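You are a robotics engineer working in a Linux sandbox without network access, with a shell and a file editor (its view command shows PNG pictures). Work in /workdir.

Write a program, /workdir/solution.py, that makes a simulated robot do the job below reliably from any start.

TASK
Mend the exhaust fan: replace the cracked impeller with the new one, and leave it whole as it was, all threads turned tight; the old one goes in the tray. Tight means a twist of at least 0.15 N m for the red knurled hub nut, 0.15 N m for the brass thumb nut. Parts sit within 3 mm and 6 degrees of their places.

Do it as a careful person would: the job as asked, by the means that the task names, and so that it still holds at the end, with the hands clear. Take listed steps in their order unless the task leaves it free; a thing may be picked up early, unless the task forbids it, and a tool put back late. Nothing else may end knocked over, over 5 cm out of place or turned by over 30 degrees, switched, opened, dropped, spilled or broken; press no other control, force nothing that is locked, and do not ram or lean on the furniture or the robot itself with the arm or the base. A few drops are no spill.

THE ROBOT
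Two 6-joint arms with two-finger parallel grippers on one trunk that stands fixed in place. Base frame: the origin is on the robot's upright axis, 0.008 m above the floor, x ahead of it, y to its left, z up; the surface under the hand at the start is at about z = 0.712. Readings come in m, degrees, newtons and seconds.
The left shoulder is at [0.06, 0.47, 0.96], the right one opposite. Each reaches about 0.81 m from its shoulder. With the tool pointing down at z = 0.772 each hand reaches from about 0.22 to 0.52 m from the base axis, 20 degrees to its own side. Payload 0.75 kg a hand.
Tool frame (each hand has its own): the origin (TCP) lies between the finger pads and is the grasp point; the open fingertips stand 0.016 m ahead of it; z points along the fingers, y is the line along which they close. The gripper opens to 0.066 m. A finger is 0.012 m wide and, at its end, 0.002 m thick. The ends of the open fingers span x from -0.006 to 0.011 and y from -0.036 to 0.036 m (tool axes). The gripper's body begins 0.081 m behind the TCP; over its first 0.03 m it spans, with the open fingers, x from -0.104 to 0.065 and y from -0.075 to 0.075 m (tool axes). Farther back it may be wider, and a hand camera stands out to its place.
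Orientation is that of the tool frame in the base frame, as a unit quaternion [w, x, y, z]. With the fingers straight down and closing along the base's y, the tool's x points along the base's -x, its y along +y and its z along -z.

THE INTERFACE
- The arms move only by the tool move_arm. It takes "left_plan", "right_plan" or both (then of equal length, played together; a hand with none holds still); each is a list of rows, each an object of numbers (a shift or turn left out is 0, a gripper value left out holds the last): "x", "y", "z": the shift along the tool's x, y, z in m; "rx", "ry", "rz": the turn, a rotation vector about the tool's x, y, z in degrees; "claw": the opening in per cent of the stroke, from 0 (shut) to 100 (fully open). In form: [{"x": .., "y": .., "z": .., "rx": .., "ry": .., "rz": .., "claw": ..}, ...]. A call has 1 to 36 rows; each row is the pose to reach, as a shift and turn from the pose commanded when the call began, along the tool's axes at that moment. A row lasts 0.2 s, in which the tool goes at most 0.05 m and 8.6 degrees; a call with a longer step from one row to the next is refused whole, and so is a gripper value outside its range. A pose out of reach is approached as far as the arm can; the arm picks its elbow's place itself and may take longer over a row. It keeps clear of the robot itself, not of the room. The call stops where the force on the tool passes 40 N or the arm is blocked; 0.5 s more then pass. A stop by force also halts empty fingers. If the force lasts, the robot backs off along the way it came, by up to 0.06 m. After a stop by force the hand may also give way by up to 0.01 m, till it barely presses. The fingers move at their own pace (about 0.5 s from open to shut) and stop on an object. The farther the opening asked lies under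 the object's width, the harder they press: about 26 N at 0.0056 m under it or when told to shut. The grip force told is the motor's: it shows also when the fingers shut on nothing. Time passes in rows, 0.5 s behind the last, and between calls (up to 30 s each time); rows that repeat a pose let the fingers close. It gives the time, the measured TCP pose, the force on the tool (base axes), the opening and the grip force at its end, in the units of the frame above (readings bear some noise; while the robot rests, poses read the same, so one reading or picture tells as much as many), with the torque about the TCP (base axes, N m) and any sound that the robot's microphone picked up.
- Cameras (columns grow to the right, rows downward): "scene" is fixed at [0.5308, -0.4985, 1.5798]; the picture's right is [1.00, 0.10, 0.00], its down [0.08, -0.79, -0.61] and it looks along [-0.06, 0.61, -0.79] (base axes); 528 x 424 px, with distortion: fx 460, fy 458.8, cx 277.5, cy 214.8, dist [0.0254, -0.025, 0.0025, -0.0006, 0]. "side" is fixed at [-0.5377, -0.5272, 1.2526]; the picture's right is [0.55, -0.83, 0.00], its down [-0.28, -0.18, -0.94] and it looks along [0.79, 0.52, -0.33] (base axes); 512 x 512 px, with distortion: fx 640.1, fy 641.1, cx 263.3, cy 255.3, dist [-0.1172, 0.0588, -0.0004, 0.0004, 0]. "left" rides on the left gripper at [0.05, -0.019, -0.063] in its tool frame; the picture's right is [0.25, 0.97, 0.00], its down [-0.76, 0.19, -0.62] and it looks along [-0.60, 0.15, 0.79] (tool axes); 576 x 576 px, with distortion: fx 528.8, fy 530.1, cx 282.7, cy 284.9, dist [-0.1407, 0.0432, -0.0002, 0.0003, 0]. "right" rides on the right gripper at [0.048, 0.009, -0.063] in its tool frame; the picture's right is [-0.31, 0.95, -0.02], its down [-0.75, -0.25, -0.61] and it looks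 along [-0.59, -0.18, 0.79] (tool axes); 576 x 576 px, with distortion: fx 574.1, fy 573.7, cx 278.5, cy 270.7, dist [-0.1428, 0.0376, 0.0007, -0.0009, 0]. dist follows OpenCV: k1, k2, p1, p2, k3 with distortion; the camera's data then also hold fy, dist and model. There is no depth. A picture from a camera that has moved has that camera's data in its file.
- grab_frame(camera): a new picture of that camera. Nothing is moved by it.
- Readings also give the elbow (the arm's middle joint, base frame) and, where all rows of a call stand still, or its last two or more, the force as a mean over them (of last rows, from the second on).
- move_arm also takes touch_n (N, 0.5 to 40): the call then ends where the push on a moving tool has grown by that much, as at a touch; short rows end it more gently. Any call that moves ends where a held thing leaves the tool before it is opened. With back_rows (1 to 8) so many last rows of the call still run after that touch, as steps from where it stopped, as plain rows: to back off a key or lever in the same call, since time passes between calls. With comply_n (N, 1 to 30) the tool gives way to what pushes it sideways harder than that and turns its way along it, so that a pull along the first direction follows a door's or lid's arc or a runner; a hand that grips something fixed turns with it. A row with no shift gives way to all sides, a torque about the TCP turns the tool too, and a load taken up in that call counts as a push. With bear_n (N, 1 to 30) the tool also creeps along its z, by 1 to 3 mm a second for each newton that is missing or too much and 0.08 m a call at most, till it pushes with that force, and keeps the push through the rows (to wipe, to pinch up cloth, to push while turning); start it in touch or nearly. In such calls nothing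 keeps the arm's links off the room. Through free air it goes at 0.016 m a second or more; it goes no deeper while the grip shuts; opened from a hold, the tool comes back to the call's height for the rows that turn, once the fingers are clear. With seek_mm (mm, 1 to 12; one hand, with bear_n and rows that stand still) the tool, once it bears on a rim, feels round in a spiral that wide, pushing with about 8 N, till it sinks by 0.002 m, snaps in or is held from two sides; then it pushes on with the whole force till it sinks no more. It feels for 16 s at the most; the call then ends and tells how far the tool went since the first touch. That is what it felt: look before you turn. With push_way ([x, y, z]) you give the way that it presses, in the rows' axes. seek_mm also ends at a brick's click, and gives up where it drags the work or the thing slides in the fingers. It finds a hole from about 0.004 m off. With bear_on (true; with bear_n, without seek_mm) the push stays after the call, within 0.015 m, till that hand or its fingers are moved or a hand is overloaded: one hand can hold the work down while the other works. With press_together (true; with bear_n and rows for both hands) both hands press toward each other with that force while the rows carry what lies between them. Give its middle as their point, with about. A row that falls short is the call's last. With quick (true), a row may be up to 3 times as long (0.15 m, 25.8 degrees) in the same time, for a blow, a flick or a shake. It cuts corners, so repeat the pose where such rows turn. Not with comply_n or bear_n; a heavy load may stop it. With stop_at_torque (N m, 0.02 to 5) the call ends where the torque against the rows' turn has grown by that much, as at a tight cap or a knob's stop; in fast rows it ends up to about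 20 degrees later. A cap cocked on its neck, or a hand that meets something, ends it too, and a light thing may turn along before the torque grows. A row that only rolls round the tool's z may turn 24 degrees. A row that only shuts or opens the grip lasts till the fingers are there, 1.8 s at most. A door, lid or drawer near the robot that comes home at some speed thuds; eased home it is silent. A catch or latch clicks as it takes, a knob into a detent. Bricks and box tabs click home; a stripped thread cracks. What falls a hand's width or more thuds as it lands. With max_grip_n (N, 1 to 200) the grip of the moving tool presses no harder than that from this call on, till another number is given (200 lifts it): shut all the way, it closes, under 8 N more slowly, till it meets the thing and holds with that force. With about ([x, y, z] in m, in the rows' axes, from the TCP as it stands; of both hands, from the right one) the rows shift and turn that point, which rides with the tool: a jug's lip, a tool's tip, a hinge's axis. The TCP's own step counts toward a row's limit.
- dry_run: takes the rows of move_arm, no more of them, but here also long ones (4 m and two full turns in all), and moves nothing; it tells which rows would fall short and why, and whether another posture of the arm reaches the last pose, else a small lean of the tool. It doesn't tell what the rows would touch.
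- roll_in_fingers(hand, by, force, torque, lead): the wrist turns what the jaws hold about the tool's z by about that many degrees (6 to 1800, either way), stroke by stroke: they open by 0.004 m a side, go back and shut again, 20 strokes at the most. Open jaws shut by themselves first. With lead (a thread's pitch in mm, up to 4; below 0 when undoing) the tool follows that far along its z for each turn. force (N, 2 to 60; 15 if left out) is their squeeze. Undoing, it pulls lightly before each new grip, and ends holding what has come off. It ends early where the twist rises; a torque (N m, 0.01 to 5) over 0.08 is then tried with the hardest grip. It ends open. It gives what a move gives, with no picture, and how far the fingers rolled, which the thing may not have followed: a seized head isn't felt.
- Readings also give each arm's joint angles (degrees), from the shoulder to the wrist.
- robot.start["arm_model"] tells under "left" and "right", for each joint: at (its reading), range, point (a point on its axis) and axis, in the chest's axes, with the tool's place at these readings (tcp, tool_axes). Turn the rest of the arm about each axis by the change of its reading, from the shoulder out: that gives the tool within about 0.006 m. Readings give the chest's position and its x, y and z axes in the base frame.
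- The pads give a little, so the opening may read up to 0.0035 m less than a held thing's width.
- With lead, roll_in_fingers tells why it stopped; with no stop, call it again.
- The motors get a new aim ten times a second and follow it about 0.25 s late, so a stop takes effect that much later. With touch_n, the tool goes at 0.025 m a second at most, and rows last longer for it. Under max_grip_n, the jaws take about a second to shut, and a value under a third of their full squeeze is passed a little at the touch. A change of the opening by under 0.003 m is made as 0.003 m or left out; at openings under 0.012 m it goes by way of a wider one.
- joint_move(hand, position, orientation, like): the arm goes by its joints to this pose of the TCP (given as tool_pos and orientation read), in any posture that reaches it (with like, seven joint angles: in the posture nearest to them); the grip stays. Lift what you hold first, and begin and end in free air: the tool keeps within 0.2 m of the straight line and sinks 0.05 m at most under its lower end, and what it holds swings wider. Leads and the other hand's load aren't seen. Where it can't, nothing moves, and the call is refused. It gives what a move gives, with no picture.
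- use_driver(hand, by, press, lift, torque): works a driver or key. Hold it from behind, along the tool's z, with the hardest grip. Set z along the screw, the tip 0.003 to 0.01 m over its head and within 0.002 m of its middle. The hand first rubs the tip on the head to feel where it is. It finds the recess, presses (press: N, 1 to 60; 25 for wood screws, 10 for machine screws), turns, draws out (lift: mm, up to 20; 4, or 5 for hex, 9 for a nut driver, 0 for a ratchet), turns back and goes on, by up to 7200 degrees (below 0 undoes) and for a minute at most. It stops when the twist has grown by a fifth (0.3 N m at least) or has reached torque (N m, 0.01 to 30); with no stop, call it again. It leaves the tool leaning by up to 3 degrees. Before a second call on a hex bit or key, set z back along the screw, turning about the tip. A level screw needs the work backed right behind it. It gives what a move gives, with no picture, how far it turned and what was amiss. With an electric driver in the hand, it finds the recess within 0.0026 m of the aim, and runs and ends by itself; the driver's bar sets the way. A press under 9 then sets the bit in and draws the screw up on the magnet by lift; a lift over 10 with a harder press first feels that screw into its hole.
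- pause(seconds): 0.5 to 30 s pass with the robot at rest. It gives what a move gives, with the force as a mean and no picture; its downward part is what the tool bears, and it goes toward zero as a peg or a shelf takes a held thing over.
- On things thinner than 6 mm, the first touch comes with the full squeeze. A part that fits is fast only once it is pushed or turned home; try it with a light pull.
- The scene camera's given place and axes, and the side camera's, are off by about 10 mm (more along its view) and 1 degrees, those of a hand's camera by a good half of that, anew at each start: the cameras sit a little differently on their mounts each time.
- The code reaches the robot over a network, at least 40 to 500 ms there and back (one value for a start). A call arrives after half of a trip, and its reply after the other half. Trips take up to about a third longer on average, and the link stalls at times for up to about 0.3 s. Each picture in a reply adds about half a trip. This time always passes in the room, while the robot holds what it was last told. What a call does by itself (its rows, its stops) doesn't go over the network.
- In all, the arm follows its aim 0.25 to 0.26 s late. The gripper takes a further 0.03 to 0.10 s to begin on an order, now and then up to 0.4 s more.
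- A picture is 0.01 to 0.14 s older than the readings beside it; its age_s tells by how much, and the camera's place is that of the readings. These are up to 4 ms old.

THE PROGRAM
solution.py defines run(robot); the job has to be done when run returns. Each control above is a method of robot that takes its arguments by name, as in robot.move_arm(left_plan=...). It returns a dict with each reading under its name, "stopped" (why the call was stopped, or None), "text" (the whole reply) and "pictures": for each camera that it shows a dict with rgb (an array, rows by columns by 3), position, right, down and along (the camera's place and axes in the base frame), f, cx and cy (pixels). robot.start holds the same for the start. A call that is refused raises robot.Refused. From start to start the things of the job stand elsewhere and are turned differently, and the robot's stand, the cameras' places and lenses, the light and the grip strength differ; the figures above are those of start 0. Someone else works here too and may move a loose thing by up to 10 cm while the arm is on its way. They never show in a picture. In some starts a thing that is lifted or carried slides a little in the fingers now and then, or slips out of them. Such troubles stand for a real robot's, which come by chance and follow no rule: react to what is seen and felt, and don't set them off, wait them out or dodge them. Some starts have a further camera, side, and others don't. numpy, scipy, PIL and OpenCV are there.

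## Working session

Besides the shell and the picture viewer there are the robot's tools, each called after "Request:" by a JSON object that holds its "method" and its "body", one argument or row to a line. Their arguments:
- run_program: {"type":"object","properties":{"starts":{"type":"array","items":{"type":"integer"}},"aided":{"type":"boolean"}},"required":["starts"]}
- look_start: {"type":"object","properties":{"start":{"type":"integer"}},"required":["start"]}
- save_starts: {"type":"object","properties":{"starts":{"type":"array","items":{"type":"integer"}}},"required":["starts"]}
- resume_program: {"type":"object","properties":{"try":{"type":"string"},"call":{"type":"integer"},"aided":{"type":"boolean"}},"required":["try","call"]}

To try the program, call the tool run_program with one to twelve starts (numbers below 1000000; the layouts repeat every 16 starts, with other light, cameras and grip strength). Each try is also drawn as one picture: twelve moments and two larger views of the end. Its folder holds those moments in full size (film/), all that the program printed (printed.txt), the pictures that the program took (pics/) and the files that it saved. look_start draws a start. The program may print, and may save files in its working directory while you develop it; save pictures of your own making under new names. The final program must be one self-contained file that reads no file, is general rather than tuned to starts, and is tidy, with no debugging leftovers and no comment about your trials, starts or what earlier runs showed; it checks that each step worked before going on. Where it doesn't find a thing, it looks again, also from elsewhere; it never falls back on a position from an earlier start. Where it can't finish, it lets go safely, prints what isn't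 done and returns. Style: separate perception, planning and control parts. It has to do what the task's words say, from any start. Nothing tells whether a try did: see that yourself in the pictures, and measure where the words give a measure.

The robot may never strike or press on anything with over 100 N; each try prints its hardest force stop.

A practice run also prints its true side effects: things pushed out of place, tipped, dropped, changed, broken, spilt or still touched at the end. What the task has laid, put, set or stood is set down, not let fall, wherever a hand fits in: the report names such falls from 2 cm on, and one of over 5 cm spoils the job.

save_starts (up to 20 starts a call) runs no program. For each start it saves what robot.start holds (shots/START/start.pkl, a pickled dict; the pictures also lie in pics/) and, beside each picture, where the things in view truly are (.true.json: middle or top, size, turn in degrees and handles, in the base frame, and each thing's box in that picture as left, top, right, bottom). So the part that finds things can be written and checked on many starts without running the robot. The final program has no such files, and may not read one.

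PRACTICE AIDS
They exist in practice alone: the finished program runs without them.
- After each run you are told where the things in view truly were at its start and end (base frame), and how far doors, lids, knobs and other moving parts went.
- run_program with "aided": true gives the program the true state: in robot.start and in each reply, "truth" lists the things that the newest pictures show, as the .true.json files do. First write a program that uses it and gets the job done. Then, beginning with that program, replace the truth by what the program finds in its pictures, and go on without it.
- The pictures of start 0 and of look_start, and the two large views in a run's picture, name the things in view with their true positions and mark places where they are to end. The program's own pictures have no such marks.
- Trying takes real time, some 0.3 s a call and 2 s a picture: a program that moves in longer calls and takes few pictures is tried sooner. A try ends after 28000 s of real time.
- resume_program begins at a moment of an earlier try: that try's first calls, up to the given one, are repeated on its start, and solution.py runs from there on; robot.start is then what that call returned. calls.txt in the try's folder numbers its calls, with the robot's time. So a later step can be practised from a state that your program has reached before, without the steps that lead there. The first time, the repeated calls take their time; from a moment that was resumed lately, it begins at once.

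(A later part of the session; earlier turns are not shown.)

Request:
{"method": "run_program", "body": {
  "starts": [143,144,145,146,147,148,149,150,151,152,153,154],
  "aided": true
}}

```text
start 143: the program ran to its end; ended at 1126 s after 494 calls; force stops 0; side effects: none; picture: runs/052_start143/film.png
truly, at the start (base frame, m): new impeller middle [0.278, -0.241, 0.738], turned -153.0 degrees; brass collar middle [0.438, 0.153, 0.789], turned -91.0 degrees; wire guard middle [0.438, 0.153, 0.808], turned -46.0 degrees; red knurled hub nut middle [0.438, 0.153, 0.803], turned -91.0 degrees; brass thumb nut middle [0.37, 0.223, 0.795], turned -91.0 degrees; brass thumb nut middle [0.506, 0.084, 0.795], turned -91.0 degrees; cracked impeller middle [0.438, 0.15, 0.769], turned -91.0 degrees; fan scrap top [0.382, -0.05, 0.728], turned -81.0 degrees; tray middle [0.382, -0.05, 0.733], turned -81.0 degrees; green exhaust fan middle [0.438, 0.153, 0.764], turned -91.0 degrees; batten holder middle [0.513, -0.216, 0.745], turned -102.0 degrees; wide yellow tape roll middle [0.569, -0.158, 0.754], turned -102.0 degrees; see-through carrier bag middle [0.525, -0.272, 0.781]; batten holder middle [0.497, -0.283, 0.745], turned -102.0 degrees; ceiling rose middle [0.589, -0.276, 0.776], turned -102.0 degrees; ceiling rose middle [0.619, -0.212, 0.739], turned -101.0 degrees
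truly, at the end (base frame, m): new impeller middle [0.395, 0.094, 0.777], turned 178.0 degrees; brass collar middle [0.547, 0.266, 0.729], turned -74.0 degrees; wire guard middle [0.45, 0.382, 0.748], turned -30.0 degrees; red knurled hub nut middle [0.56, 0.203, 0.734], turned -148.0 degrees; brass thumb nut middle [0.426, 0.297, 0.732], turned 100.0 degrees; brass thumb nut middle [0.493, 0.303, 0.732], turned 64.0 degrees; cracked impeller middle [0.556, 0.451, 0.738], turned -120.0 degrees; fan scrap top [0.382, -0.05, 0.728], turned -81.0 degrees; green exhaust fan middle [0.42, 0.171, 0.764], turned -91.0 degrees; lead's lamp holder middle [0.46, -0.453, 0.741], turned 140.0 degrees; lamp holder push bar middle [0.462, -0.456, 0.74], slid to -0.003 (shut -0.003, open 0.003); screw box middle [0.491, -0.354, 0.741], turned -97.0 degrees; holder box middle [0.496, -0.599, 0.759], turned -102.0 degrees; batten holder middle [0.497, -0.283, 0.745], turned -102.0 degrees; see-through carrier bag middle [0.525, -0.272, 0.781]; ceiling rose middle [0.589, -0.276, 0.776], turned -102.0 degrees
truly, parts that move: lamp holder push bar slides from -3 (shut) to 3 (open) mm: -3 at the start, -3 to -3 on the way, -3 at the end

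start 144: the program ran to its end; ended at 1511 s after 703 calls; force stops 0; side effects: none; picture: runs/052_start144/film.png
truly, at the start (base frame, m): new impeller middle [0.441, 0.078, 0.727], turned 40.0 degrees; brass collar middle [0.526, 0.205, 0.778], turned -118.0 degrees; wire guard middle [0.526, 0.205, 0.798], turned -73.0 degrees; red knurled hub nut middle [0.526, 0.205, 0.793], turned -118.0 degrees; brass thumb nut middle [0.496, 0.299, 0.785], turned -118.0 degrees; brass thumb nut middle [0.556, 0.11, 0.785], turned -118.0 degrees; cracked impeller middle [0.525, 0.202, 0.759], turned -118.0 degrees; fan scrap top [0.387, -0.118, 0.716], turned -81.0 degrees; tray middle [0.387, -0.118, 0.722], turned -81.0 degrees; green exhaust fan middle [0.526, 0.205, 0.753], turned -118.0 degrees; batten holder middle [0.579, -0.121, 0.733], turned -103.0 degrees; batten holder middle [0.562, -0.188, 0.733], turned -103.0 degrees; see-through carrier bag middle [0.59, -0.179, 0.77]; wide yellow tape roll middle [0.636, -0.065, 0.742], turned -103.0 degrees; screw box middle [0.555, -0.259, 0.731], turned -97.0 degrees; ceiling rose middle [0.654, -0.183, 0.766], turned -102.0 degrees
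truly, at the end (base frame, m): new impeller middle [0.494, 0.225, 0.759], turned 28.0 degrees; brass collar middle [0.491, 0.223, 0.778], turned -97.0 degrees; wire guard middle [0.543, 0.412, 0.737], turned -51.0 degrees; red knurled hub nut middle [0.491, 0.223, 0.793], turned -118.0 degrees; brass thumb nut middle [0.555, 0.342, 0.721], turned 128.0 degrees; brass thumb nut middle [0.484, 0.374, 0.721], turned 98.0 degrees; cracked impeller middle [0.385, -0.124, 0.731], turned -113.0 degrees; fan scrap top [0.387, -0.118, 0.716], turned -81.0 degrees; green exhaust fan middle [0.491, 0.223, 0.753], turned -116.0 degrees; lead's lamp holder middle [0.511, -0.362, 0.729], turned 114.0 degrees; lamp holder push bar middle [0.512, -0.365, 0.729], slid to -0.003 (shut -0.003, open 0.003); holder box middle [0.555, -0.504, 0.746], turned -103.0 degrees; fan plate box middle [0.551, -0.628, 0.769], turned -52.0 degrees; screw box middle [0.555, -0.259, 0.731], turned -97.0 degrees; white cable coil middle [0.548, -0.631, 0.734], turned -102.0 degrees; white carrier bag middle [0.65, -0.59, 0.777]
truly, parts that move: lamp holder push bar slides from -3 (shut) to 3 (open) mm: -3 at the start, -3 to -3 on the way, -3 at the end

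start 145: the program ran to its end; ended at 1479 s after 742 calls; force stops 0; side effects: none; picture: runs/052_start145/film.png
truly, at the start (base frame, m): new impeller middle [0.438, 0.075, 0.736], turned 19.0 degrees; brass collar middle [0.44, 0.273, 0.787], turned -83.0 degrees; wire guard middle [0.44, 0.273, 0.807], turned -38.0 degrees; red knurled hub nut middle [0.44, 0.273, 0.802], turned -83.0 degrees; brass thumb nut middle [0.362, 0.334, 0.794], turned -83.0 degrees; brass thumb nut middle [0.517, 0.212, 0.794], turned -83.0 degrees; cracked impeller middle [0.44, 0.27, 0.768], turned -83.0 degrees; fan scrap top [0.447, -0.086, 0.726], turned -102.0 degrees; green exhaust fan middle [0.44, 0.273, 0.762], turned -83.0 degrees; tray middle [0.447, -0.086, 0.732], turned -102.0 degrees; batten holder middle [0.61, -0.028, 0.744], turned -84.0 degrees; see-through carrier bag middle [0.638, -0.079, 0.78]; batten holder middle [0.615, -0.097, 0.744], turned -84.0 degrees; wide yellow tape roll middle [0.646, 0.044, 0.752], turned -84.0 degrees; exhaust fan leaflet middle [0.744, 0.418, 0.854], turned -81.0 degrees; screw box middle [0.63, -0.167, 0.739], turned -79.0 degrees
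truly, at the end (base frame, m): new impeller middle [0.433, 0.279, 0.768], turned 61.0 degrees; brass collar middle [0.431, 0.277, 0.787], turned -6.0 degrees; wire guard middle [0.432, 0.276, 0.807], turned -37.0 degrees; red knurled hub nut middle [0.431, 0.277, 0.802], turned 72.0 degrees; brass thumb nut middle [0.451, 0.414, 0.73], turned -153.0 degrees; brass thumb nut middle [0.389, 0.406, 0.73], turned -168.0 degrees; cracked impeller middle [0.452, -0.085, 0.74], turned -38.0 degrees; fan scrap top [0.447, -0.086, 0.726], turned -102.0 degrees; green exhaust fan middle [0.431, 0.277, 0.762], turned -82.0 degrees; lead's lamp holder middle [0.641, -0.298, 0.739], turned 121.0 degrees; lamp holder push bar middle [0.642, -0.301, 0.738], slid to -0.003 (shut -0.003, open 0.003)
truly, parts that move: lamp holder push bar slides from -3 (shut) to 3 (open) mm: -3 at the start, -3 to -3 on the way, -3 at the end

start 146: the program ran to its end; ended at 938 s after 443 calls; force stops 0; side effects: fan frame was pushed out of place; picture: runs/052_start146/film.png
truly, at the start (base frame, m): new impeller middle [0.456, 0.018, 0.74], turned 78.0 degrees; brass collar middle [0.518, 0.178, 0.789], turned -106.0 degrees; wire guard middle [0.518, 0.178, 0.808], turned -61.0 degrees; red knurled hub nut middle [0.518, 0.178, 0.803], turned -106.0 degrees; brass thumb nut middle [0.471, 0.261, 0.795], turned -106.0 degrees; brass thumb nut middle [0.564, 0.096, 0.795], turned -106.0 degrees; cracked impeller middle [0.517, 0.175, 0.77], turned -106.0 degrees; fan scrap top [0.426, -0.207, 0.73], turned -99.0 degrees; green exhaust fan middle [0.518, 0.178, 0.765], turned -106.0 degrees; tray middle [0.426, -0.207, 0.736], turned -99.0 degrees
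truly, at the end (base frame, m): new impeller middle [0.463, 0.137, 0.778], turned 114.0 degrees; brass collar middle [0.392, 0.354, 0.731], turned -87.0 degrees; wire guard middle [0.492, 0.453, 0.749], turned 30.0 degrees; red knurled hub nut middle [0.558, 0.317, 0.735], turned -138.0 degrees; brass thumb nut middle [0.445, 0.357, 0.734], turned 38.0 degrees; brass thumb nut middle [0.505, 0.34, 0.734], turned 98.0 degrees; cracked impeller middle [0.599, 0.382, 0.74], turned -74.0 degrees; fan scrap top [0.426, -0.207, 0.73], turned -99.0 degrees; green exhaust fan middle [0.463, 0.215, 0.765], turned -106.0 degrees; tray middle [0.426, -0.207, 0.736], turned -99.0 degrees; exhaust fan leaflet middle [0.819, 0.222, 0.859], turned -90.0 degrees; lead's lamp holder middle [0.61, -0.453, 0.743], turned 119.0 degrees; lamp holder push bar middle [0.611, -0.456, 0.742], slid to -0.003 (shut -0.003, open 0.003); screw box middle [0.607, -0.313, 0.744], turned -90.0 degrees; wide yellow tape roll middle [0.664, -0.11, 0.757], turned -95.0 degrees; holder box middle [0.637, -0.556, 0.758], turned -95.0 degrees
truly, parts that move: lamp holder push bar slides from -3 (shut) to 3 (open) mm: -3 at the start, -3 to -3 on the way, -3 at the end

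start 147: the program ran to its end; ended at 1617 s after 737 calls; force stops 0; side effects: none; picture: runs/052_start147/film.png
truly, at the start (base frame, m): new impeller middle [0.344, 0.008, 0.732], turned -30.0 degrees; brass collar middle [0.454, 0.201, 0.782], turned -100.0 degrees; wire guard middle [0.454, 0.201, 0.801], turned -55.0 degrees; red knurled hub nut middle [0.454, 0.201, 0.796], turned -100.0 degrees; brass thumb nut middle [0.399, 0.28, 0.788], turned -100.0 degrees; brass thumb nut middle [0.51, 0.122, 0.788], turned -100.0 degrees; cracked impeller middle [0.454, 0.198, 0.763], turned -100.0 degrees; fan scrap top [0.34, -0.151, 0.721], turned -89.0 degrees; tray middle [0.34, -0.151, 0.727], turned -89.0 degrees; green exhaust fan middle [0.454, 0.201, 0.757], turned -100.0 degrees; batten holder middle [0.533, -0.163, 0.738], turned -101.0 degrees; see-through carrier bag middle [0.545, -0.22, 0.775]; wide yellow tape roll middle [0.589, -0.105, 0.746], turned -101.0 degrees; batten holder middle [0.518, -0.231, 0.738], turned -101.0 degrees
truly, at the end (base frame, m): new impeller middle [0.439, 0.203, 0.763], turned -100.0 degrees; brass collar middle [0.44, 0.206, 0.782], turned -104.0 degrees; wire guard middle [0.497, 0.379, 0.742], turned -59.0 degrees; red knurled hub nut middle [0.439, 0.207, 0.796], turned -50.0 degrees; brass thumb nut middle [0.443, 0.341, 0.726], turned 155.0 degrees; brass thumb nut middle [0.507, 0.334, 0.726], turned 142.0 degrees; cracked impeller middle [0.339, -0.151, 0.736], turned -106.0 degrees; fan scrap top [0.34, -0.151, 0.721], turned -89.0 degrees; lead's lamp holder middle [0.486, -0.443, 0.734], turned 125.0 degrees; lamp holder push bar middle [0.487, -0.446, 0.734], slid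 to -0.003 (shut -0.003, open 0.003); holder box middle [0.521, -0.545, 0.751], turned -99.0 degrees; screw box middle [0.513, -0.302, 0.734], turned -95.0 degrees; green exhaust fan middle [0.439, 0.207, 0.757], turned -99.0 degrees; batten holder middle [0.518, -0.231, 0.738], turned -101.0 degrees; fan plate box middle [0.519, -0.67, 0.774], turned -52.0 degrees; see-through carrier bag middle [0.545, -0.22, 0.775]
truly, parts that move: lamp holder push bar slides from -3 (shut) to 3 (open) mm: -3 at the start, -3 to -3 on the way, -3 at the end; extension board switch turns from -9 (shut) to 9 (open) degrees: 9 at the start, 9 to 9 on the way, 9 at the end

start 148: the program ran to its end; ended at 1666 s after 729 calls; force stops 0; side effects: none; picture: runs/052_start148/film.png
truly, at the start (base frame, m): new impeller middle [0.418, 0.062, 0.727], turned -139.0 degrees; brass collar middle [0.486, 0.243, 0.778], turned -108.0 degrees; wire guard middle [0.486, 0.243, 0.797], turned -63.0 degrees; red knurled hub nut middle [0.486, 0.243, 0.793], turned -108.0 degrees; brass thumb nut middle [0.442, 0.33, 0.785], turned -108.0 degrees; brass thumb nut middle [0.53, 0.155, 0.785], turned -108.0 degrees; cracked impeller middle [0.485, 0.24, 0.759], turned -108.0 degrees; fan scrap top [0.405, -0.164, 0.717], turned -96.0 degrees; green exhaust fan middle [0.486, 0.243, 0.753], turned -108.0 degrees; tray middle [0.405, -0.164, 0.723], turned -96.0 degrees; batten holder middle [0.583, -0.117, 0.735], turned -98.0 degrees; see-through carrier bag middle [0.599, -0.173, 0.771]; batten holder middle [0.571, -0.185, 0.735], turned -98.0 degrees; wide yellow tape roll middle [0.637, -0.056, 0.743], turned -98.0 degrees; screw box middle [0.569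, -0.256, 0.73], turned -93.0 degrees; ceiling rose middle [0.662, -0.173, 0.766], turned -98.0 degrees
truly, at the end (base frame, m): new impeller middle [0.48, 0.243, 0.759], turned -109.0 degrees; brass collar middle [0.481, 0.246, 0.778], turned -96.0 degrees; wire guard middle [0.481, 0.246, 0.797], turned -62.0 degrees; red knurled hub nut middle [0.48, 0.246, 0.793], turned -97.0 degrees; brass thumb nut middle [0.468, 0.394, 0.721], turned 136.0 degrees; brass thumb nut middle [0.532, 0.375, 0.721], turned -173.0 degrees; cracked impeller middle [0.406, -0.159, 0.732], turned 102.0 degrees; fan scrap top [0.405, -0.164, 0.717], turned -96.0 degrees; green exhaust fan middle [0.48, 0.246, 0.753], turned -107.0 degrees; lead's lamp holder middle [0.568, -0.395, 0.73], turned 111.0 degrees; lamp holder push bar middle [0.569, -0.398, 0.729], slid to -0.003 (shut -0.003, open 0.003); holder box middle [0.588, -0.501, 0.747], turned -98.0 degrees; tray middle [0.405, -0.164, 0.723], turned -96.0 degrees; screw box middle [0.569, -0.256, 0.73], turned -93.0 degrees; fan plate box middle [0.593, -0.624, 0.769], turned -48.0 degrees; white cable coil middle [0.59, -0.628, 0.734], turned -98.0 degrees
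truly, parts that move: lamp holder push bar slides from -3 (shut) to 3 (open) mm: -3 at the start, -3 to -3 on the way, -3 at the end

start 149: the program ran to its end; ended at 1580 s after 732 calls; force stops 0; side effects: none; picture: runs/052_start149/film.png
truly, at the start (base frame, m): new impeller middle [0.439, -0.144, 0.726], turned -39.0 degrees; brass collar middle [0.482, 0.26, 0.776], turned -94.0 degrees; wire guard middle [0.482, 0.26, 0.794], turned -49.0 degrees; red knurled hub nut middle [0.482, 0.26, 0.79], turned -94.0 degrees; brass thumb nut middle [0.419, 0.333, 0.782], turned -94.0 degrees; brass thumb nut middle [0.544, 0.186, 0.782], turned -94.0 degrees; cracked impeller middle [0.481, 0.256, 0.756], turned -94.0 degrees; fan scrap top [0.442, 0.047, 0.715], turned -74.0 degrees; tray middle [0.442, 0.047, 0.721], turned -74.0 degrees; batten holder middle [0.611, -0.082, 0.734], turned -90.0 degrees; see-through carrier bag middle [0.635, -0.135, 0.77]; green exhaust fan middle [0.482, 0.26, 0.751], turned -94.0 degrees; wide yellow tape roll middle [0.655, -0.014, 0.743], turned -90.0 degrees; batten holder middle [0.609, -0.151, 0.734], turned -90.0 degrees; screw box middle [0.618, -0.222, 0.73], turned -85.0 degrees; ceiling rose middle [0.698, -0.126, 0.767], turned -90.0 degrees
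truly, at the end (base frame, m): new impeller middle [0.474, 0.264, 0.756], turned -22.0 degrees; brass collar middle [0.471, 0.265, 0.776], turned -96.0 degrees; wire guard middle [0.472, 0.266, 0.795], turned -49.0 degrees; red knurled hub nut middle [0.471, 0.265, 0.79], turned -138.0 degrees; brass thumb nut middle [0.459, 0.398, 0.719], turned 73.0 degrees; brass thumb nut middle [0.527, 0.395, 0.719], turned 151.0 degrees; cracked impeller middle [0.445, 0.046, 0.73], turned -28.0 degrees; fan scrap top [0.443, 0.047, 0.715], turned -74.0 degrees; green exhaust fan middle [0.471, 0.265, 0.751], turned -94.0 degrees; lead's lamp holder middle [0.617, -0.354, 0.728], turned 143.0 degrees; lamp holder push bar middle [0.619, -0.356, 0.728], slid to -0.003 (shut -0.003, open 0.003); holder box middle [0.673, -0.461, 0.745], turned -90.0 degrees
truly, parts that move: lamp holder push bar slides from -3 (shut) to 3 (open) mm: -3 at the start, -3 to -3 on the way, -3 at the end

start 150: the program ran to its end; ended at 652 s after 251 calls; force stops 0; side effects: none; picture: runs/052_start150/film.png
truly, at the start (base frame, m): new impeller middle [0.318, -0.097, 0.74], turned -44.0 degrees; brass collar middle [0.36, 0.306, 0.79], turned -87.0 degrees; wire guard middle [0.36, 0.306, 0.809], turned -42.0 degrees; red knurled hub nut middle [0.36, 0.306, 0.805], turned -87.0 degrees; brass thumb nut middle [0.287, 0.372, 0.797], turned -87.0 degrees; brass thumb nut middle [0.432, 0.24, 0.797], turned -87.0 degrees; cracked impeller middle [0.36, 0.303, 0.771], turned -87.0 degrees; fan scrap top [0.327, 0.106, 0.729], turned -78.0 degrees; tray middle [0.327, 0.106, 0.734], turned -78.0 degrees; batten holder middle [0.513, -0.011, 0.747],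 turned -88.0 degrees; see-through carrier bag middle [0.539, -0.063, 0.783]; wide yellow tape roll middle [0.554, 0.059, 0.758], turned -88.0 degrees; batten holder middle [0.514, -0.08, 0.747], turned -88.0 degrees; green exhaust fan middle [0.36, 0.306, 0.765], turned -87.0 degrees; screw box middle [0.525, -0.151, 0.743], turned -83.0 degrees; ceiling rose middle [0.601, -0.052, 0.779], turned -88.0 degrees
truly, at the end (base frame, m): new impeller middle [0.318, -0.097, 0.74], turned -44.0 degrees; brass collar middle [0.356, 0.309, 0.79], turned -87.0 degrees; wire guard middle [0.439, 0.456, 0.75], turned 25.0 degrees; red knurled hub nut middle [0.356, 0.309, 0.805], turned -87.0 degrees; brass thumb nut middle [0.492, 0.327, 0.733], turned 162.0 degrees; brass thumb nut middle [0.386, 0.443, 0.733], turned -173.0 degrees; cracked impeller middle [0.356, 0.306, 0.771], turned -87.0 degrees; fan scrap top [0.327, 0.106, 0.729], turned -78.0 degrees; green exhaust fan middle [0.356, 0.309, 0.765], turned -87.0 degrees; tray middle [0.327, 0.106, 0.734], turned -78.0 degrees; lead's lamp holder middle [0.519, -0.296, 0.742], turned 152.0 degrees; lamp holder push bar middle [0.521, -0.298, 0.742], slid to -0.003 (shut -0.003, open 0.003); exhaust fan leaflet middle [0.651, 0.478, 0.858], turned -82.0 degrees; holder box middle [0.588, -0.387, 0.759], turned -88.0 degrees; fan plate box middle [0.616, -0.508, 0.781], turned -38.0 degrees; white cable coil middle [0.614, -0.512, 0.746], turned -88.0 degrees
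truly, parts that move: lamp holder push bar slides from -3 (shut) to 3 (open) mm: -3 at the start, -3 to -3 on the way, -3 at the end

start 151: the program ran to its end; ended at 1505 s after 738 calls; force stops 0; side effects: none; picture: runs/052_start151/film.png
truly, at the start (base frame, m): new impeller middle [0.298, -0.027, 0.724], turned 65.0 degrees; wire guard middle [0.36, 0.172, 0.792], turned -38.0 degrees; red knurled hub nut middle [0.36, 0.172, 0.787], turned -83.0 degrees; brass thumb nut middle [0.285, 0.23, 0.779], turned -83.0 degrees; brass thumb nut middle [0.434, 0.114, 0.779], turned -83.0 degrees; cracked impeller middle [0.36, 0.169, 0.754], turned -83.0 degrees; fan scrap top [0.234, -0.183, 0.715], turned -117.0 degrees; tray middle [0.234, -0.183, 0.721], turned -117.0 degrees; batten holder middle [0.442, -0.159, 0.731], turned -97.0 degrees; wide yellow tape roll middle [0.494, -0.097, 0.739], turned -97.0 degrees; see-through carrier bag middle [0.459, -0.215, 0.769]; green exhaust fan middle [0.36, 0.172, 0.749], turned -83.0 degrees; batten holder middle [0.432, -0.228, 0.731], turned -97.0 degrees; ceiling rose middle [0.522, -0.213, 0.765], turned -97.0 degrees; ceiling rose middle [0.548, -0.147, 0.727], turned -97.0 degrees; screw box middle [0.431, -0.299, 0.727], turned -92.0 degrees
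truly, at the end (base frame, m): new impeller middle [0.351, 0.177, 0.754], turned -155.0 degrees; wire guard middle [0.354, 0.177, 0.792], turned -38.0 degrees; red knurled hub nut middle [0.354, 0.178, 0.787], turned 50.0 degrees; brass thumb nut middle [0.394, 0.308, 0.718], turned 166.0 degrees; brass thumb nut middle [0.481, 0.247, 0.718], turned 144.0 degrees; cracked impeller middle [0.234, -0.177, 0.729], turned 94.0 degrees; fan scrap top [0.234, -0.183, 0.715], turned -117.0 degrees; lead's lamp holder middle [0.421, -0.425, 0.727], turned 112.0 degrees; lamp holder push bar middle [0.422, -0.428, 0.727], slid to -0.003 (shut -0.003, open 0.003); holder box middle [0.456, -0.543, 0.742], turned -97.0 degrees; screw box middle [0.431, -0.299, 0.727], turned -92.0 degrees; green lead middle [0.594, -0.415, 0.766]; drill bit box middle [0.561, -0.4, 0.734], turned -97.0 degrees; see-through carrier bag middle [0.459, -0.215, 0.769]; batten holder middle [0.432, -0.228, 0.731], turned -97.0 degrees; fan plate box middle [0.463, -0.666, 0.767], turned -47.0 degrees
truly, parts that move: lamp holder push bar slides from -3 (shut) to 3 (open) mm: -3 at the start, -3 to -3 on the way, -3 at the end

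start 152: the program ran to its end; ended at 1445 s after 742 calls; force stops 0; side effects: none; picture: runs/052_start152/film.png
truly, at the start (base frame, m): new impeller middle [0.361, -0.174, 0.738], turned 69.0 degrees; wire guard middle [0.419, 0.17, 0.805], turned -27.0 degrees; red knurled hub nut middle [0.419, 0.17, 0.8], turned -72.0 degrees; brass thumb nut middle [0.337, 0.213, 0.793], turned -72.0 degrees; brass thumb nut middle [0.502, 0.128, 0.793], turned -72.0 degrees; cracked impeller middle [0.42, 0.168, 0.768], turned -72.0 degrees; fan scrap top [0.378, -0.039, 0.728], turned -89.0 degrees; green exhaust fan middle [0.419, 0.17, 0.763], turned -72.0 degrees; tray middle [0.378, -0.039, 0.734], turned -89.0 degrees; exhaust fan leaflet middle [0.784, 0.357, 0.857], turned -88.0 degrees; batten holder middle [0.56, -0.142, 0.747], turned -90.0 degrees; see-through carrier bag middle [0.584, -0.195, 0.783]; wide yellow tape roll middle [0.604, -0.074, 0.753], turned -90.0 degrees; batten holder middle [0.558, -0.211, 0.747], turned -90.0 degrees
truly, at the end (base frame, m): new impeller middle [0.417, 0.176, 0.768], turned -74.0 degrees; wire guard middle [0.417, 0.179, 0.805], turned -29.0 degrees; red knurled hub nut middle [0.416, 0.179, 0.8], turned -153.0 degrees; brass thumb nut middle [0.403, 0.374, 0.732], turned 74.0 degrees; brass thumb nut middle [0.345, 0.297, 0.732], turned 100.0 degrees; cracked impeller middle [0.377, -0.038, 0.742], turned -42.0 degrees; fan scrap top [0.378, -0.039, 0.728], turned -89.0 degrees; lead's lamp holder middle [0.575, -0.412, 0.742], turned 123.0 degrees; lamp holder push bar middle [0.576, -0.415, 0.741], slid to -0.003 (shut -0.003, open 0.003); green exhaust fan middle [0.416, 0.179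, 0.763], turned -74.0 degrees; screw box middle [0.566, -0.282, 0.741], turned -85.0 degrees; holder box middle [0.62, -0.521, 0.757], turned -90.0 degrees; batten holder middle [0.558, -0.211, 0.747], turned -90.0 degrees; see-through carrier bag middle [0.584, -0.195, 0.783]
truly, parts that move: lamp holder push bar slides from -3 (shut) to 3 (open) mm: -3 at the start, -3 to -3 on the way, -3 at the end

start 153: the program ran to its end; ended at 1517 s after 715 calls; force stops 0; side effects: none; picture: runs/052_start153/film.png
truly, at the start (base frame, m): new impeller middle [0.308, -0.063, 0.736], turned -103.0 degrees; brass collar middle [0.386, 0.152, 0.786], turned -102.0 degrees; wire guard middle [0.386, 0.152, 0.804], turned -57.0 degrees; red knurled hub nut middle [0.386, 0.152, 0.8], turned -102.0 degrees; brass thumb nut middle [0.335, 0.232, 0.792], turned -102.0 degrees; brass thumb nut middle [0.438, 0.072, 0.792], turned -102.0 degrees; cracked impeller middle [0.386, 0.149, 0.767], turned -102.0 degrees; fan scrap top [0.253, -0.24, 0.726], turned -118.0 degrees; wide yellow tape roll middle [0.496, -0.152, 0.754], turned -103.0 degrees; see-through carrier bag middle [0.451, -0.263, 0.778]; green exhaust fan middle [0.386, 0.152, 0.761], turned -102.0 degrees; batten holder middle [0.44, -0.207, 0.743], turned -103.0 degrees; ceiling rose middle [0.514, -0.269, 0.778], turned -103.0 degrees; batten holder middle [0.422, -0.273, 0.743], turned -103.0 degrees; ceiling rose middle [0.546, -0.205, 0.738], turned -103.0 degrees; junction box middle [0.52, -0.273, 0.743], turned -123.0 degrees
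truly, at the end (base frame, m): new impeller middle [0.376, 0.153, 0.767], turned -102.0 degrees; brass collar middle [0.377, 0.155, 0.786], turned -115.0 degrees; wire guard middle [0.377, 0.155, 0.804], turned -56.0 degrees; red knurled hub nut middle [0.377, 0.156, 0.8], turned -141.0 degrees; brass thumb nut middle [0.413, 0.284, 0.73], turned 161.0 degrees; brass thumb nut middle [0.35, 0.296, 0.73], turned 123.0 degrees; cracked impeller middle [0.254, -0.242, 0.74], turned -106.0 degrees; fan scrap top [0.253, -0.24, 0.726], turned -118.0 degrees; lead's lamp holder middle [0.375, -0.465, 0.739], turned 131.0 degrees; lamp holder push bar middle [0.377, -0.468, 0.739], slid to -0.003 (shut -0.003, open 0.003); screw box middle [0.415, -0.344, 0.739], turned -97.0 degrees; holder box middle [0.414, -0.589, 0.754], turned -103.0 degrees; see-through carrier bag middle [0.451, -0.263, 0.778]; green lead middle [0.561, -0.478, 0.776]; batten holder middle [0.422, -0.273, 0.743], turned -103.0 degrees; drill bit box middle [0.533, -0.458, 0.746], turned -103.0 degrees
truly, parts that move: lamp holder push bar slides from -3 (shut) to 3 (open) mm: -3 at the start, -3 to -3 on the way, -3 at the end

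start 154: the program ran to its end; ended at 1696 s after 842 calls; force stops 0; side effects: none; picture: runs/052_start154/film.png
truly, at the start (base frame, m): new impeller middle [0.277, -0.03, 0.745], turned -116.0 degrees; brass collar middle [0.389, 0.168, 0.796], turned -98.0 degrees; wire guard middle [0.389, 0.168, 0.815], turned -53.0 degrees; red knurled hub nut middle [0.389, 0.168, 0.81], turned -98.0 degrees; brass thumb nut middle [0.329, 0.246, 0.802], turned -98.0 degrees; brass thumb nut middle [0.449, 0.089, 0.802], turned -98.0 degrees; cracked impeller middle [0.389, 0.165, 0.776], turned -98.0 degrees; fan scrap top [0.264, -0.193, 0.734], turned -97.0 degrees; green exhaust fan middle [0.389, 0.168, 0.77], turned -98.0 degrees; tray middle [0.264, -0.193, 0.739], turned -97.0 degrees; see-through carrier bag middle [0.469, -0.227, 0.788]; wide yellow tape roll middle [0.512, -0.113, 0.76], turned -102.0 degrees; batten holder middle [0.456, -0.17, 0.75], turned -101.0 degrees; batten holder middle [0.44, -0.238, 0.75], turned -101.0 degrees; ceiling rose middle [0.532, -0.23, 0.786], turned -101.0 degrees
truly, at the end (base frame, m): new impeller middle [0.384, 0.173, 0.776], turned -25.0 degrees; brass collar middle [0.38, 0.175, 0.796], turned -113.0 degrees; wire guard middle [0.381, 0.174, 0.815], turned -51.0 degrees; red knurled hub nut middle [0.38, 0.175, 0.81], turned 96.0 degrees; brass thumb nut middle [0.434, 0.301, 0.738], turned 115.0 degrees; brass thumb nut middle [0.369, 0.311, 0.738], turned 129.0 degrees; cracked impeller middle [0.264, -0.191, 0.748], turned -105.0 degrees; fan scrap top [0.264, -0.193, 0.734], turned -97.0 degrees; lead's lamp holder middle [0.466, -0.412, 0.747], turned 93.0 degrees; lamp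 holder push bar middle [0.466, -0.415, 0.746], slid to -0.003 (shut -0.003, open 0.003); holder box middle [0.441, -0.554, 0.761], turned -101.0 degrees; screw box middle [0.434, -0.309, 0.747], turned -96.0 degrees; green lead middle [0.585, -0.43, 0.784]; drill bit box middle [0.556, -0.419, 0.754], turned -101.0 degrees; see-through carrier bag middle [0.469, -0.227, 0.788]; batten holder middle [0.44, -0.238, 0.75], turned -101.0 degrees
truly, parts that move: lamp holder push bar slides from -3 (shut) to 3 (open) mm: -3 at the start, -3 to -3 on the way, -3 at the end; extension board switch turns from -9 (shut) to 9 (open) degrees: 9 at the start, 9 to 9 on the way, 9 at the end
```

```bash
cd /workdir && cp /tmp/final_050.py solution.py; for d in runs/052_*; do echo $d; grep -E "DROPPED|Setback|FAILED|FINISHED|Error" $d/out.txt | grep -vE "Setback: dropped|raise" | sed 's/green.fan/fan/; s/DROPPED//' | cut -c1-130; done
```

```text
runs/052_start143
253  guard 49 wire.guard [460, 200, 710, 869] y-41 t48; fan [423, 167, 724, 803] y-92 t0
400  cracked impeller 17 cracked.impeller [420, 168, 755, 784] y-89 t0; fan [420, 171, 724, 803] y-91 t0
469  new impeller 20 new.impeller [395, 94, 703, 850] y178 t69; fan [420, 171, 724, 803] y-91 t0
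    if not job.attempt(step): print('FAILED',name);break
RuntimeError: NOT FOUND new impeller
runs/052_start144
229  guard 86 wire.guard [493, 272, 760, 849] y-51 t15; fan [492, 223, 712, 793] y-117 t0
371  cracked impeller 46 cracked.impeller [490, 220, 744, 773] y-114 t0; fan [492, 223, 712, 793] y-117 t0
Setback: the cracked impeller cannot be taken as it lies.
420  new impeller 31 new.impeller [461, 117, 711, 745] y38 t2; fan [492, 223, 712, 793] y-117 t0
445  new impeller 82 new.impeller [459, 114, 711, 745] y33 t2; fan [492, 223, 712, 793] y-117 t0
683  guard 50 wire.guard [548, 410, 690, 789] y-51 t168; fan [491, 223, 712, 793] y-116 t0
    if not job.attempt(step): print('FAILED',name);break
RuntimeError: NOT FOUND guard
runs/052_start145
211  guard 80 wire.guard [440, 287, 776, 849] y-34 t6; fan [434, 276, 721, 802] y-83 t0
359  cracked impeller 94 cracked.impeller [421, 321, 767, 827] y-75 t17; fan [433, 277, 722, 802] y-82 t0
403  new impeller 47 new.impeller [440, 166, 720, 754] y58 t2; fan [433, 277, 722, 802] y-82 t0
427  new impeller 85 new.impeller [440, 166, 720, 754] y57 t2; fan [433, 277, 722, 802] y-82 t0
674  guard 89 wire.guard [480, 389, 703, 845] y-41 t30; fan [431, 277, 722, 802] y-82 t0
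698  guard 78 wire.guard [488, 385, 709, 840] y-46 t31; fan [431, 277, 722, 802] y-82 t0
FINISHED
runs/052_start146
247  guard 25 wire.guard [468, 215, 777, 853] y-61 t8; fan [464, 214, 726, 803] y-106 t0
378  cracked impeller 45 cracked.impeller [461, 213, 756, 784] y-128 t0; fan [463, 215, 726, 803] y-106 t0
420  new impeller 18 new.impeller [463, 137, 717, 839] y114 t72; fan [463, 215, 726, 803] y-106 t0
    if not job.attempt(step): print('FAILED',name);break
RuntimeError: NOT FOUND new impeller
runs/052_start147
217  guard 41 wire.guard [453, 208, 771, 842] y-49 t6; fan [449, 200, 717, 796] y-98 t0
365  cracked impeller 36 cracked.impeller [447, 199, 748, 777] y-98 t0; fan [447, 202, 717, 796] y-98 t0
Setback: the cracked impeller cannot be taken as it lies.
420  new impeller 96 new.impeller [382, 85, 716, 749] y-28 t2; fan [447, 202, 717, 796] y-98 t0
445  new impeller 19 new.impeller [379, 140, 697, 823] y-32 t48; fan [447, 202, 717, 796] y-98 t0
679  guard 19 wire.guard [499, 380, 709, 777] y-59 t174; fan [439, 207, 717, 796] y-99 t0
Setback: the guard cannot be taken as it lies.
Setback: the guard cannot be taken as it lies.
Setback: the guard cannot be taken as it lies.
Setback: the guard cannot be taken as it lies.
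Setback: the guard cannot be taken as it lies.
Setback: the guard cannot be taken as it lies.
Setback: the guard cannot be taken as it lies.
FAILED fit the guard
runs/052_start148
214  guard 75 wire.guard [485, 274, 766, 845] y-53 t7; fan [484, 245, 713, 793] y-107 t0
361  cracked impeller 27 cracked.impeller [512, 270, 717, 837] y-106 t40; fan [482, 246, 713, 793] y-107 t0
Setback: the new impeller is not where it was.
415  new impeller 61 new.impeller [447, 160, 688, 820] y-129 t51; fan [482, 246, 713, 793] y-107 t0
445  new impeller 98 new.impeller [444, 161, 688, 820] y-131 t51; fan [482, 246, 713, 793] y-107 t0
663  guard 92 wire.guard [501, 387, 711, 767] y-42 t2; fan [480, 246, 713, 793] y-107 t0
683  guard 34 wire.guard [493, 340, 710, 854] y-45 t31; fan [480, 246, 713, 793] y-107 t0
FINISHED
runs/052_start149
219  guard 52 wire.guard [497, 312, 686, 865] y-42 t45; fan [476, 263, 711, 790] y-93 t0
366  cracked impeller 73 cracked.impeller [461, 296, 726, 820] y-128 t29; fan [473, 264, 711, 790] y-93 t0
433  new impeller 68 new.impeller [443, 153, 709, 764] y-41 t10; fan [473, 264, 711, 790] y-93 t0
455  new impeller 84 new.impeller [436, 158, 709, 762] y-46 t11; fan [473, 264, 711, 790] y-93 t0
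664  guard 35 wire.guard [433, 348, 709, 827] y19 t38; fan [471, 265, 711, 790] y-94 t0
687  guard 26 wire.guard [463, 274, 770, 818] y-20 t0; fan [471, 265, 711, 790] y-94 t0
FINISHED
runs/052_start150
Setback: stopped in row 7 (left hand): the held thing left the tool; the commanded pose is now the measured one.
232  guard 84 wire.guard [441, 459, 713, 789] y24 t174; fan [356, 309, 725, 805] y-87 t0
    if not job.attempt(step): print('FAILED',name);break
RuntimeError: NOT FOUND guard
runs/052_start151
229  guard 73 wire.guard [376, 221, 697, 849] y-32 t46; fan [356, 176, 710, 787] y-83 t0
367  cracked impeller 99 cracked.impeller [375, 207, 714, 830] y-81 t40; fan [356, 176, 710, 787] y-83 t0
408  new impeller 24 new.impeller [342, 139, 710, 833] y127 t44; fan [356, 176, 710, 787] y-83 t0
665  guard 82 wire.guard [418, 286, 706, 777] y21 t8; fan [354, 178, 710, 787] y-83 t0
686  guard 32 wire.guard [386, 222, 686, 860] y-17 t44; fan [354, 178, 710, 787] y-83 t0
FINISHED
runs/052_start152
218  guard 82 wire.guard [418, 192, 781, 828] y-27 t0; fan [417, 175, 725, 800] y-73 t0
371  cracked impeller 68 cracked.impeller [423, 198, 733, 830] y-78 t30; fan [416, 179, 725, 800] y-73 t0
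440  new impeller 24 new.impeller [385, 95, 713, 812] y133 t43; fan [416, 179, 725, 800] y-73 t0
467  new impeller 15 new.impeller [411, 155, 738, 829] y178 t30; fan [416, 179, 725, 800] y-73 t0
679  guard 35 wire.guard [420, 264, 710, 845] y-13 t36; fan [416, 179, 725, 800] y-74 t0
702  guard 77 wire.guard [418, 264, 710, 846] y-12 t36; fan [416, 179, 725, 800] y-74 t0
FINISHED
runs/052_start153
225  guard 57 wire.guard [382, 153, 780, 828] y-56 t0; fan [382, 153, 722, 800] y-101 t0
364  cracked impeller 94 cracked.impeller [375, 198, 766, 821] y-102 t12; fan [378, 155, 722, 800] y-100 t0
408  new impeller 95 new.impeller [333, 16, 722, 751] y-102 t0; fan [378, 155, 722, 800] y-100 t0
429  new impeller 83 new.impeller [340, 40, 720, 753] y-103 t2; fan [378, 155, 722, 800] y-100 t0
652  guard 96 wire.guard [446, 280, 721, 775] y-76 t1; fan [377, 156, 722, 800] y-101 t0
674  guard 13 wire.guard [436, 213, 717, 838] y-48 t37; fan [377, 156, 722, 800] y-101 t0
FINISHED
runs/052_start154
223  guard 91 wire.guard [399, 235, 693, 891] y-37 t46; fan [385, 171, 730, 810] y-97 t0
369  cracked impeller 65 cracked.impeller [374, 202, 744, 839] y-131 t28; fan [382, 175, 730, 810] y-96 t0
413  new impeller 63 new.impeller [316, 61, 728, 762] y-114 t2; fan [382, 175, 730, 810] y-96 t0
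443  new impeller 25 new.impeller [360, 137, 745, 851] y-110 t44; fan [382, 175, 730, 810] y-96 t0
666  guard 25 wire.guard [426, 213, 699, 892] y-27 t44; fan [380, 175, 730, 810] y-96 t0
691  guard 69 wire.guard [415, 216, 704, 887] y-22 t44; fan [380, 175, 730, 810] y-96 t0
Setback: the guard does not go on its pin.
FINISHED
```

```bash
cd /workdir; ls; wc -l src/*.py solution.py; diff -r src /tmp/src_050; cmp solution.py /tmp/final_050.py && echo same
```

```text
__pycache__
dev
pics
runs
shots
solution.py
src
start0
v
   118 src/a_geometry.py
   252 src/b_shapes.py
   529 src/c_perception.py
   377 src/d_planning.py
   247 src/e_control.py
   723 src/f_job.py
  2226 solution.py
  4472 total
diff -r src/b_shapes.py /tmp/src_050/b_shapes.py
226,227c226,227
< def dome_shape():
<     """Wire rings and spokes with a knob on top."""
---
> def guard_shape():
>     """A dome of wire rings with a knob on top and two eyed arms along x."""
236,240d235
<     return shape + spoke.repeated(6)
< 
< 
< def guard_shape():
<     """The dome with its two eyed arms along x."""
244c239
<     return dome_shape() + arm.repeated(2)
---
>     return shape + spoke.repeated(6) + arm.repeated(2)
diff -r src/c_perception.py /tmp/src_050/c_perception.py
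249,255d248
< def spun(view, shape, pose, period):
<     """The fit of a shape whose pose is known but for the turn about its own axis."""
<     covariance = spread(4 * MM, 5 * DEG, 5 * DEG)
<     return best_of(refine(view, shape, pose @ upright((0, 0, 0), angle), covariance)
<                    for angle in ladder(period / 2, 5 * DEG))
< 
< 
365c358
<         self.pose = self.tint = self.core = None
---
>         self.pose = self.tint = None
384,385c377
<     fall it may lie at one of the `tilts` (degrees). Small parts are spotted by their `tint`,
<     large ones that lie tilted by their round `core`.
---
>     fall it may lie at one of the `tilts` (degrees). Small parts are spotted by their `tint`.
389c381
<                  tilts=(0,), tint=None, core=None):
---
>                  tilts=(0,), tint=None):
395d386
<         self.core = core and core.placed(scale=scale)
428c419
<                           tilts=(0, 25, 44), core=dome_shape())
---
>                           tilts=(0, 44))
435,436c426
<             Part(name, impeller_shape(), scale, (0, 0, HUB_SEAT), SHAFT_TOP, 34, 18.5, 72 * DEG,
<                  tilts=(0, 25, 44), core=hub_shape())
---
>             Part(name, impeller_shape(), scale, (0, 0, HUB_SEAT), SHAFT_TOP, 34, 18.5, 72 * DEG)
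514,519c504
<             area = pose, radius, thing.period_at(pose), *doubts
<             if tilt and thing.core:
<                 cores = sorted(search(view, thing.core, *area), key=quality)
<                 fits += [spun(view, thing.shape, fit.pose, thing.period) for fit in cores[-4:]]
<             else:
<                 fits += search(view, self.shape_of(thing), *area)
---
>             fits += search(view, self.shape_of(thing), pose, radius, thing.period_at(pose), *doubts)
same
```

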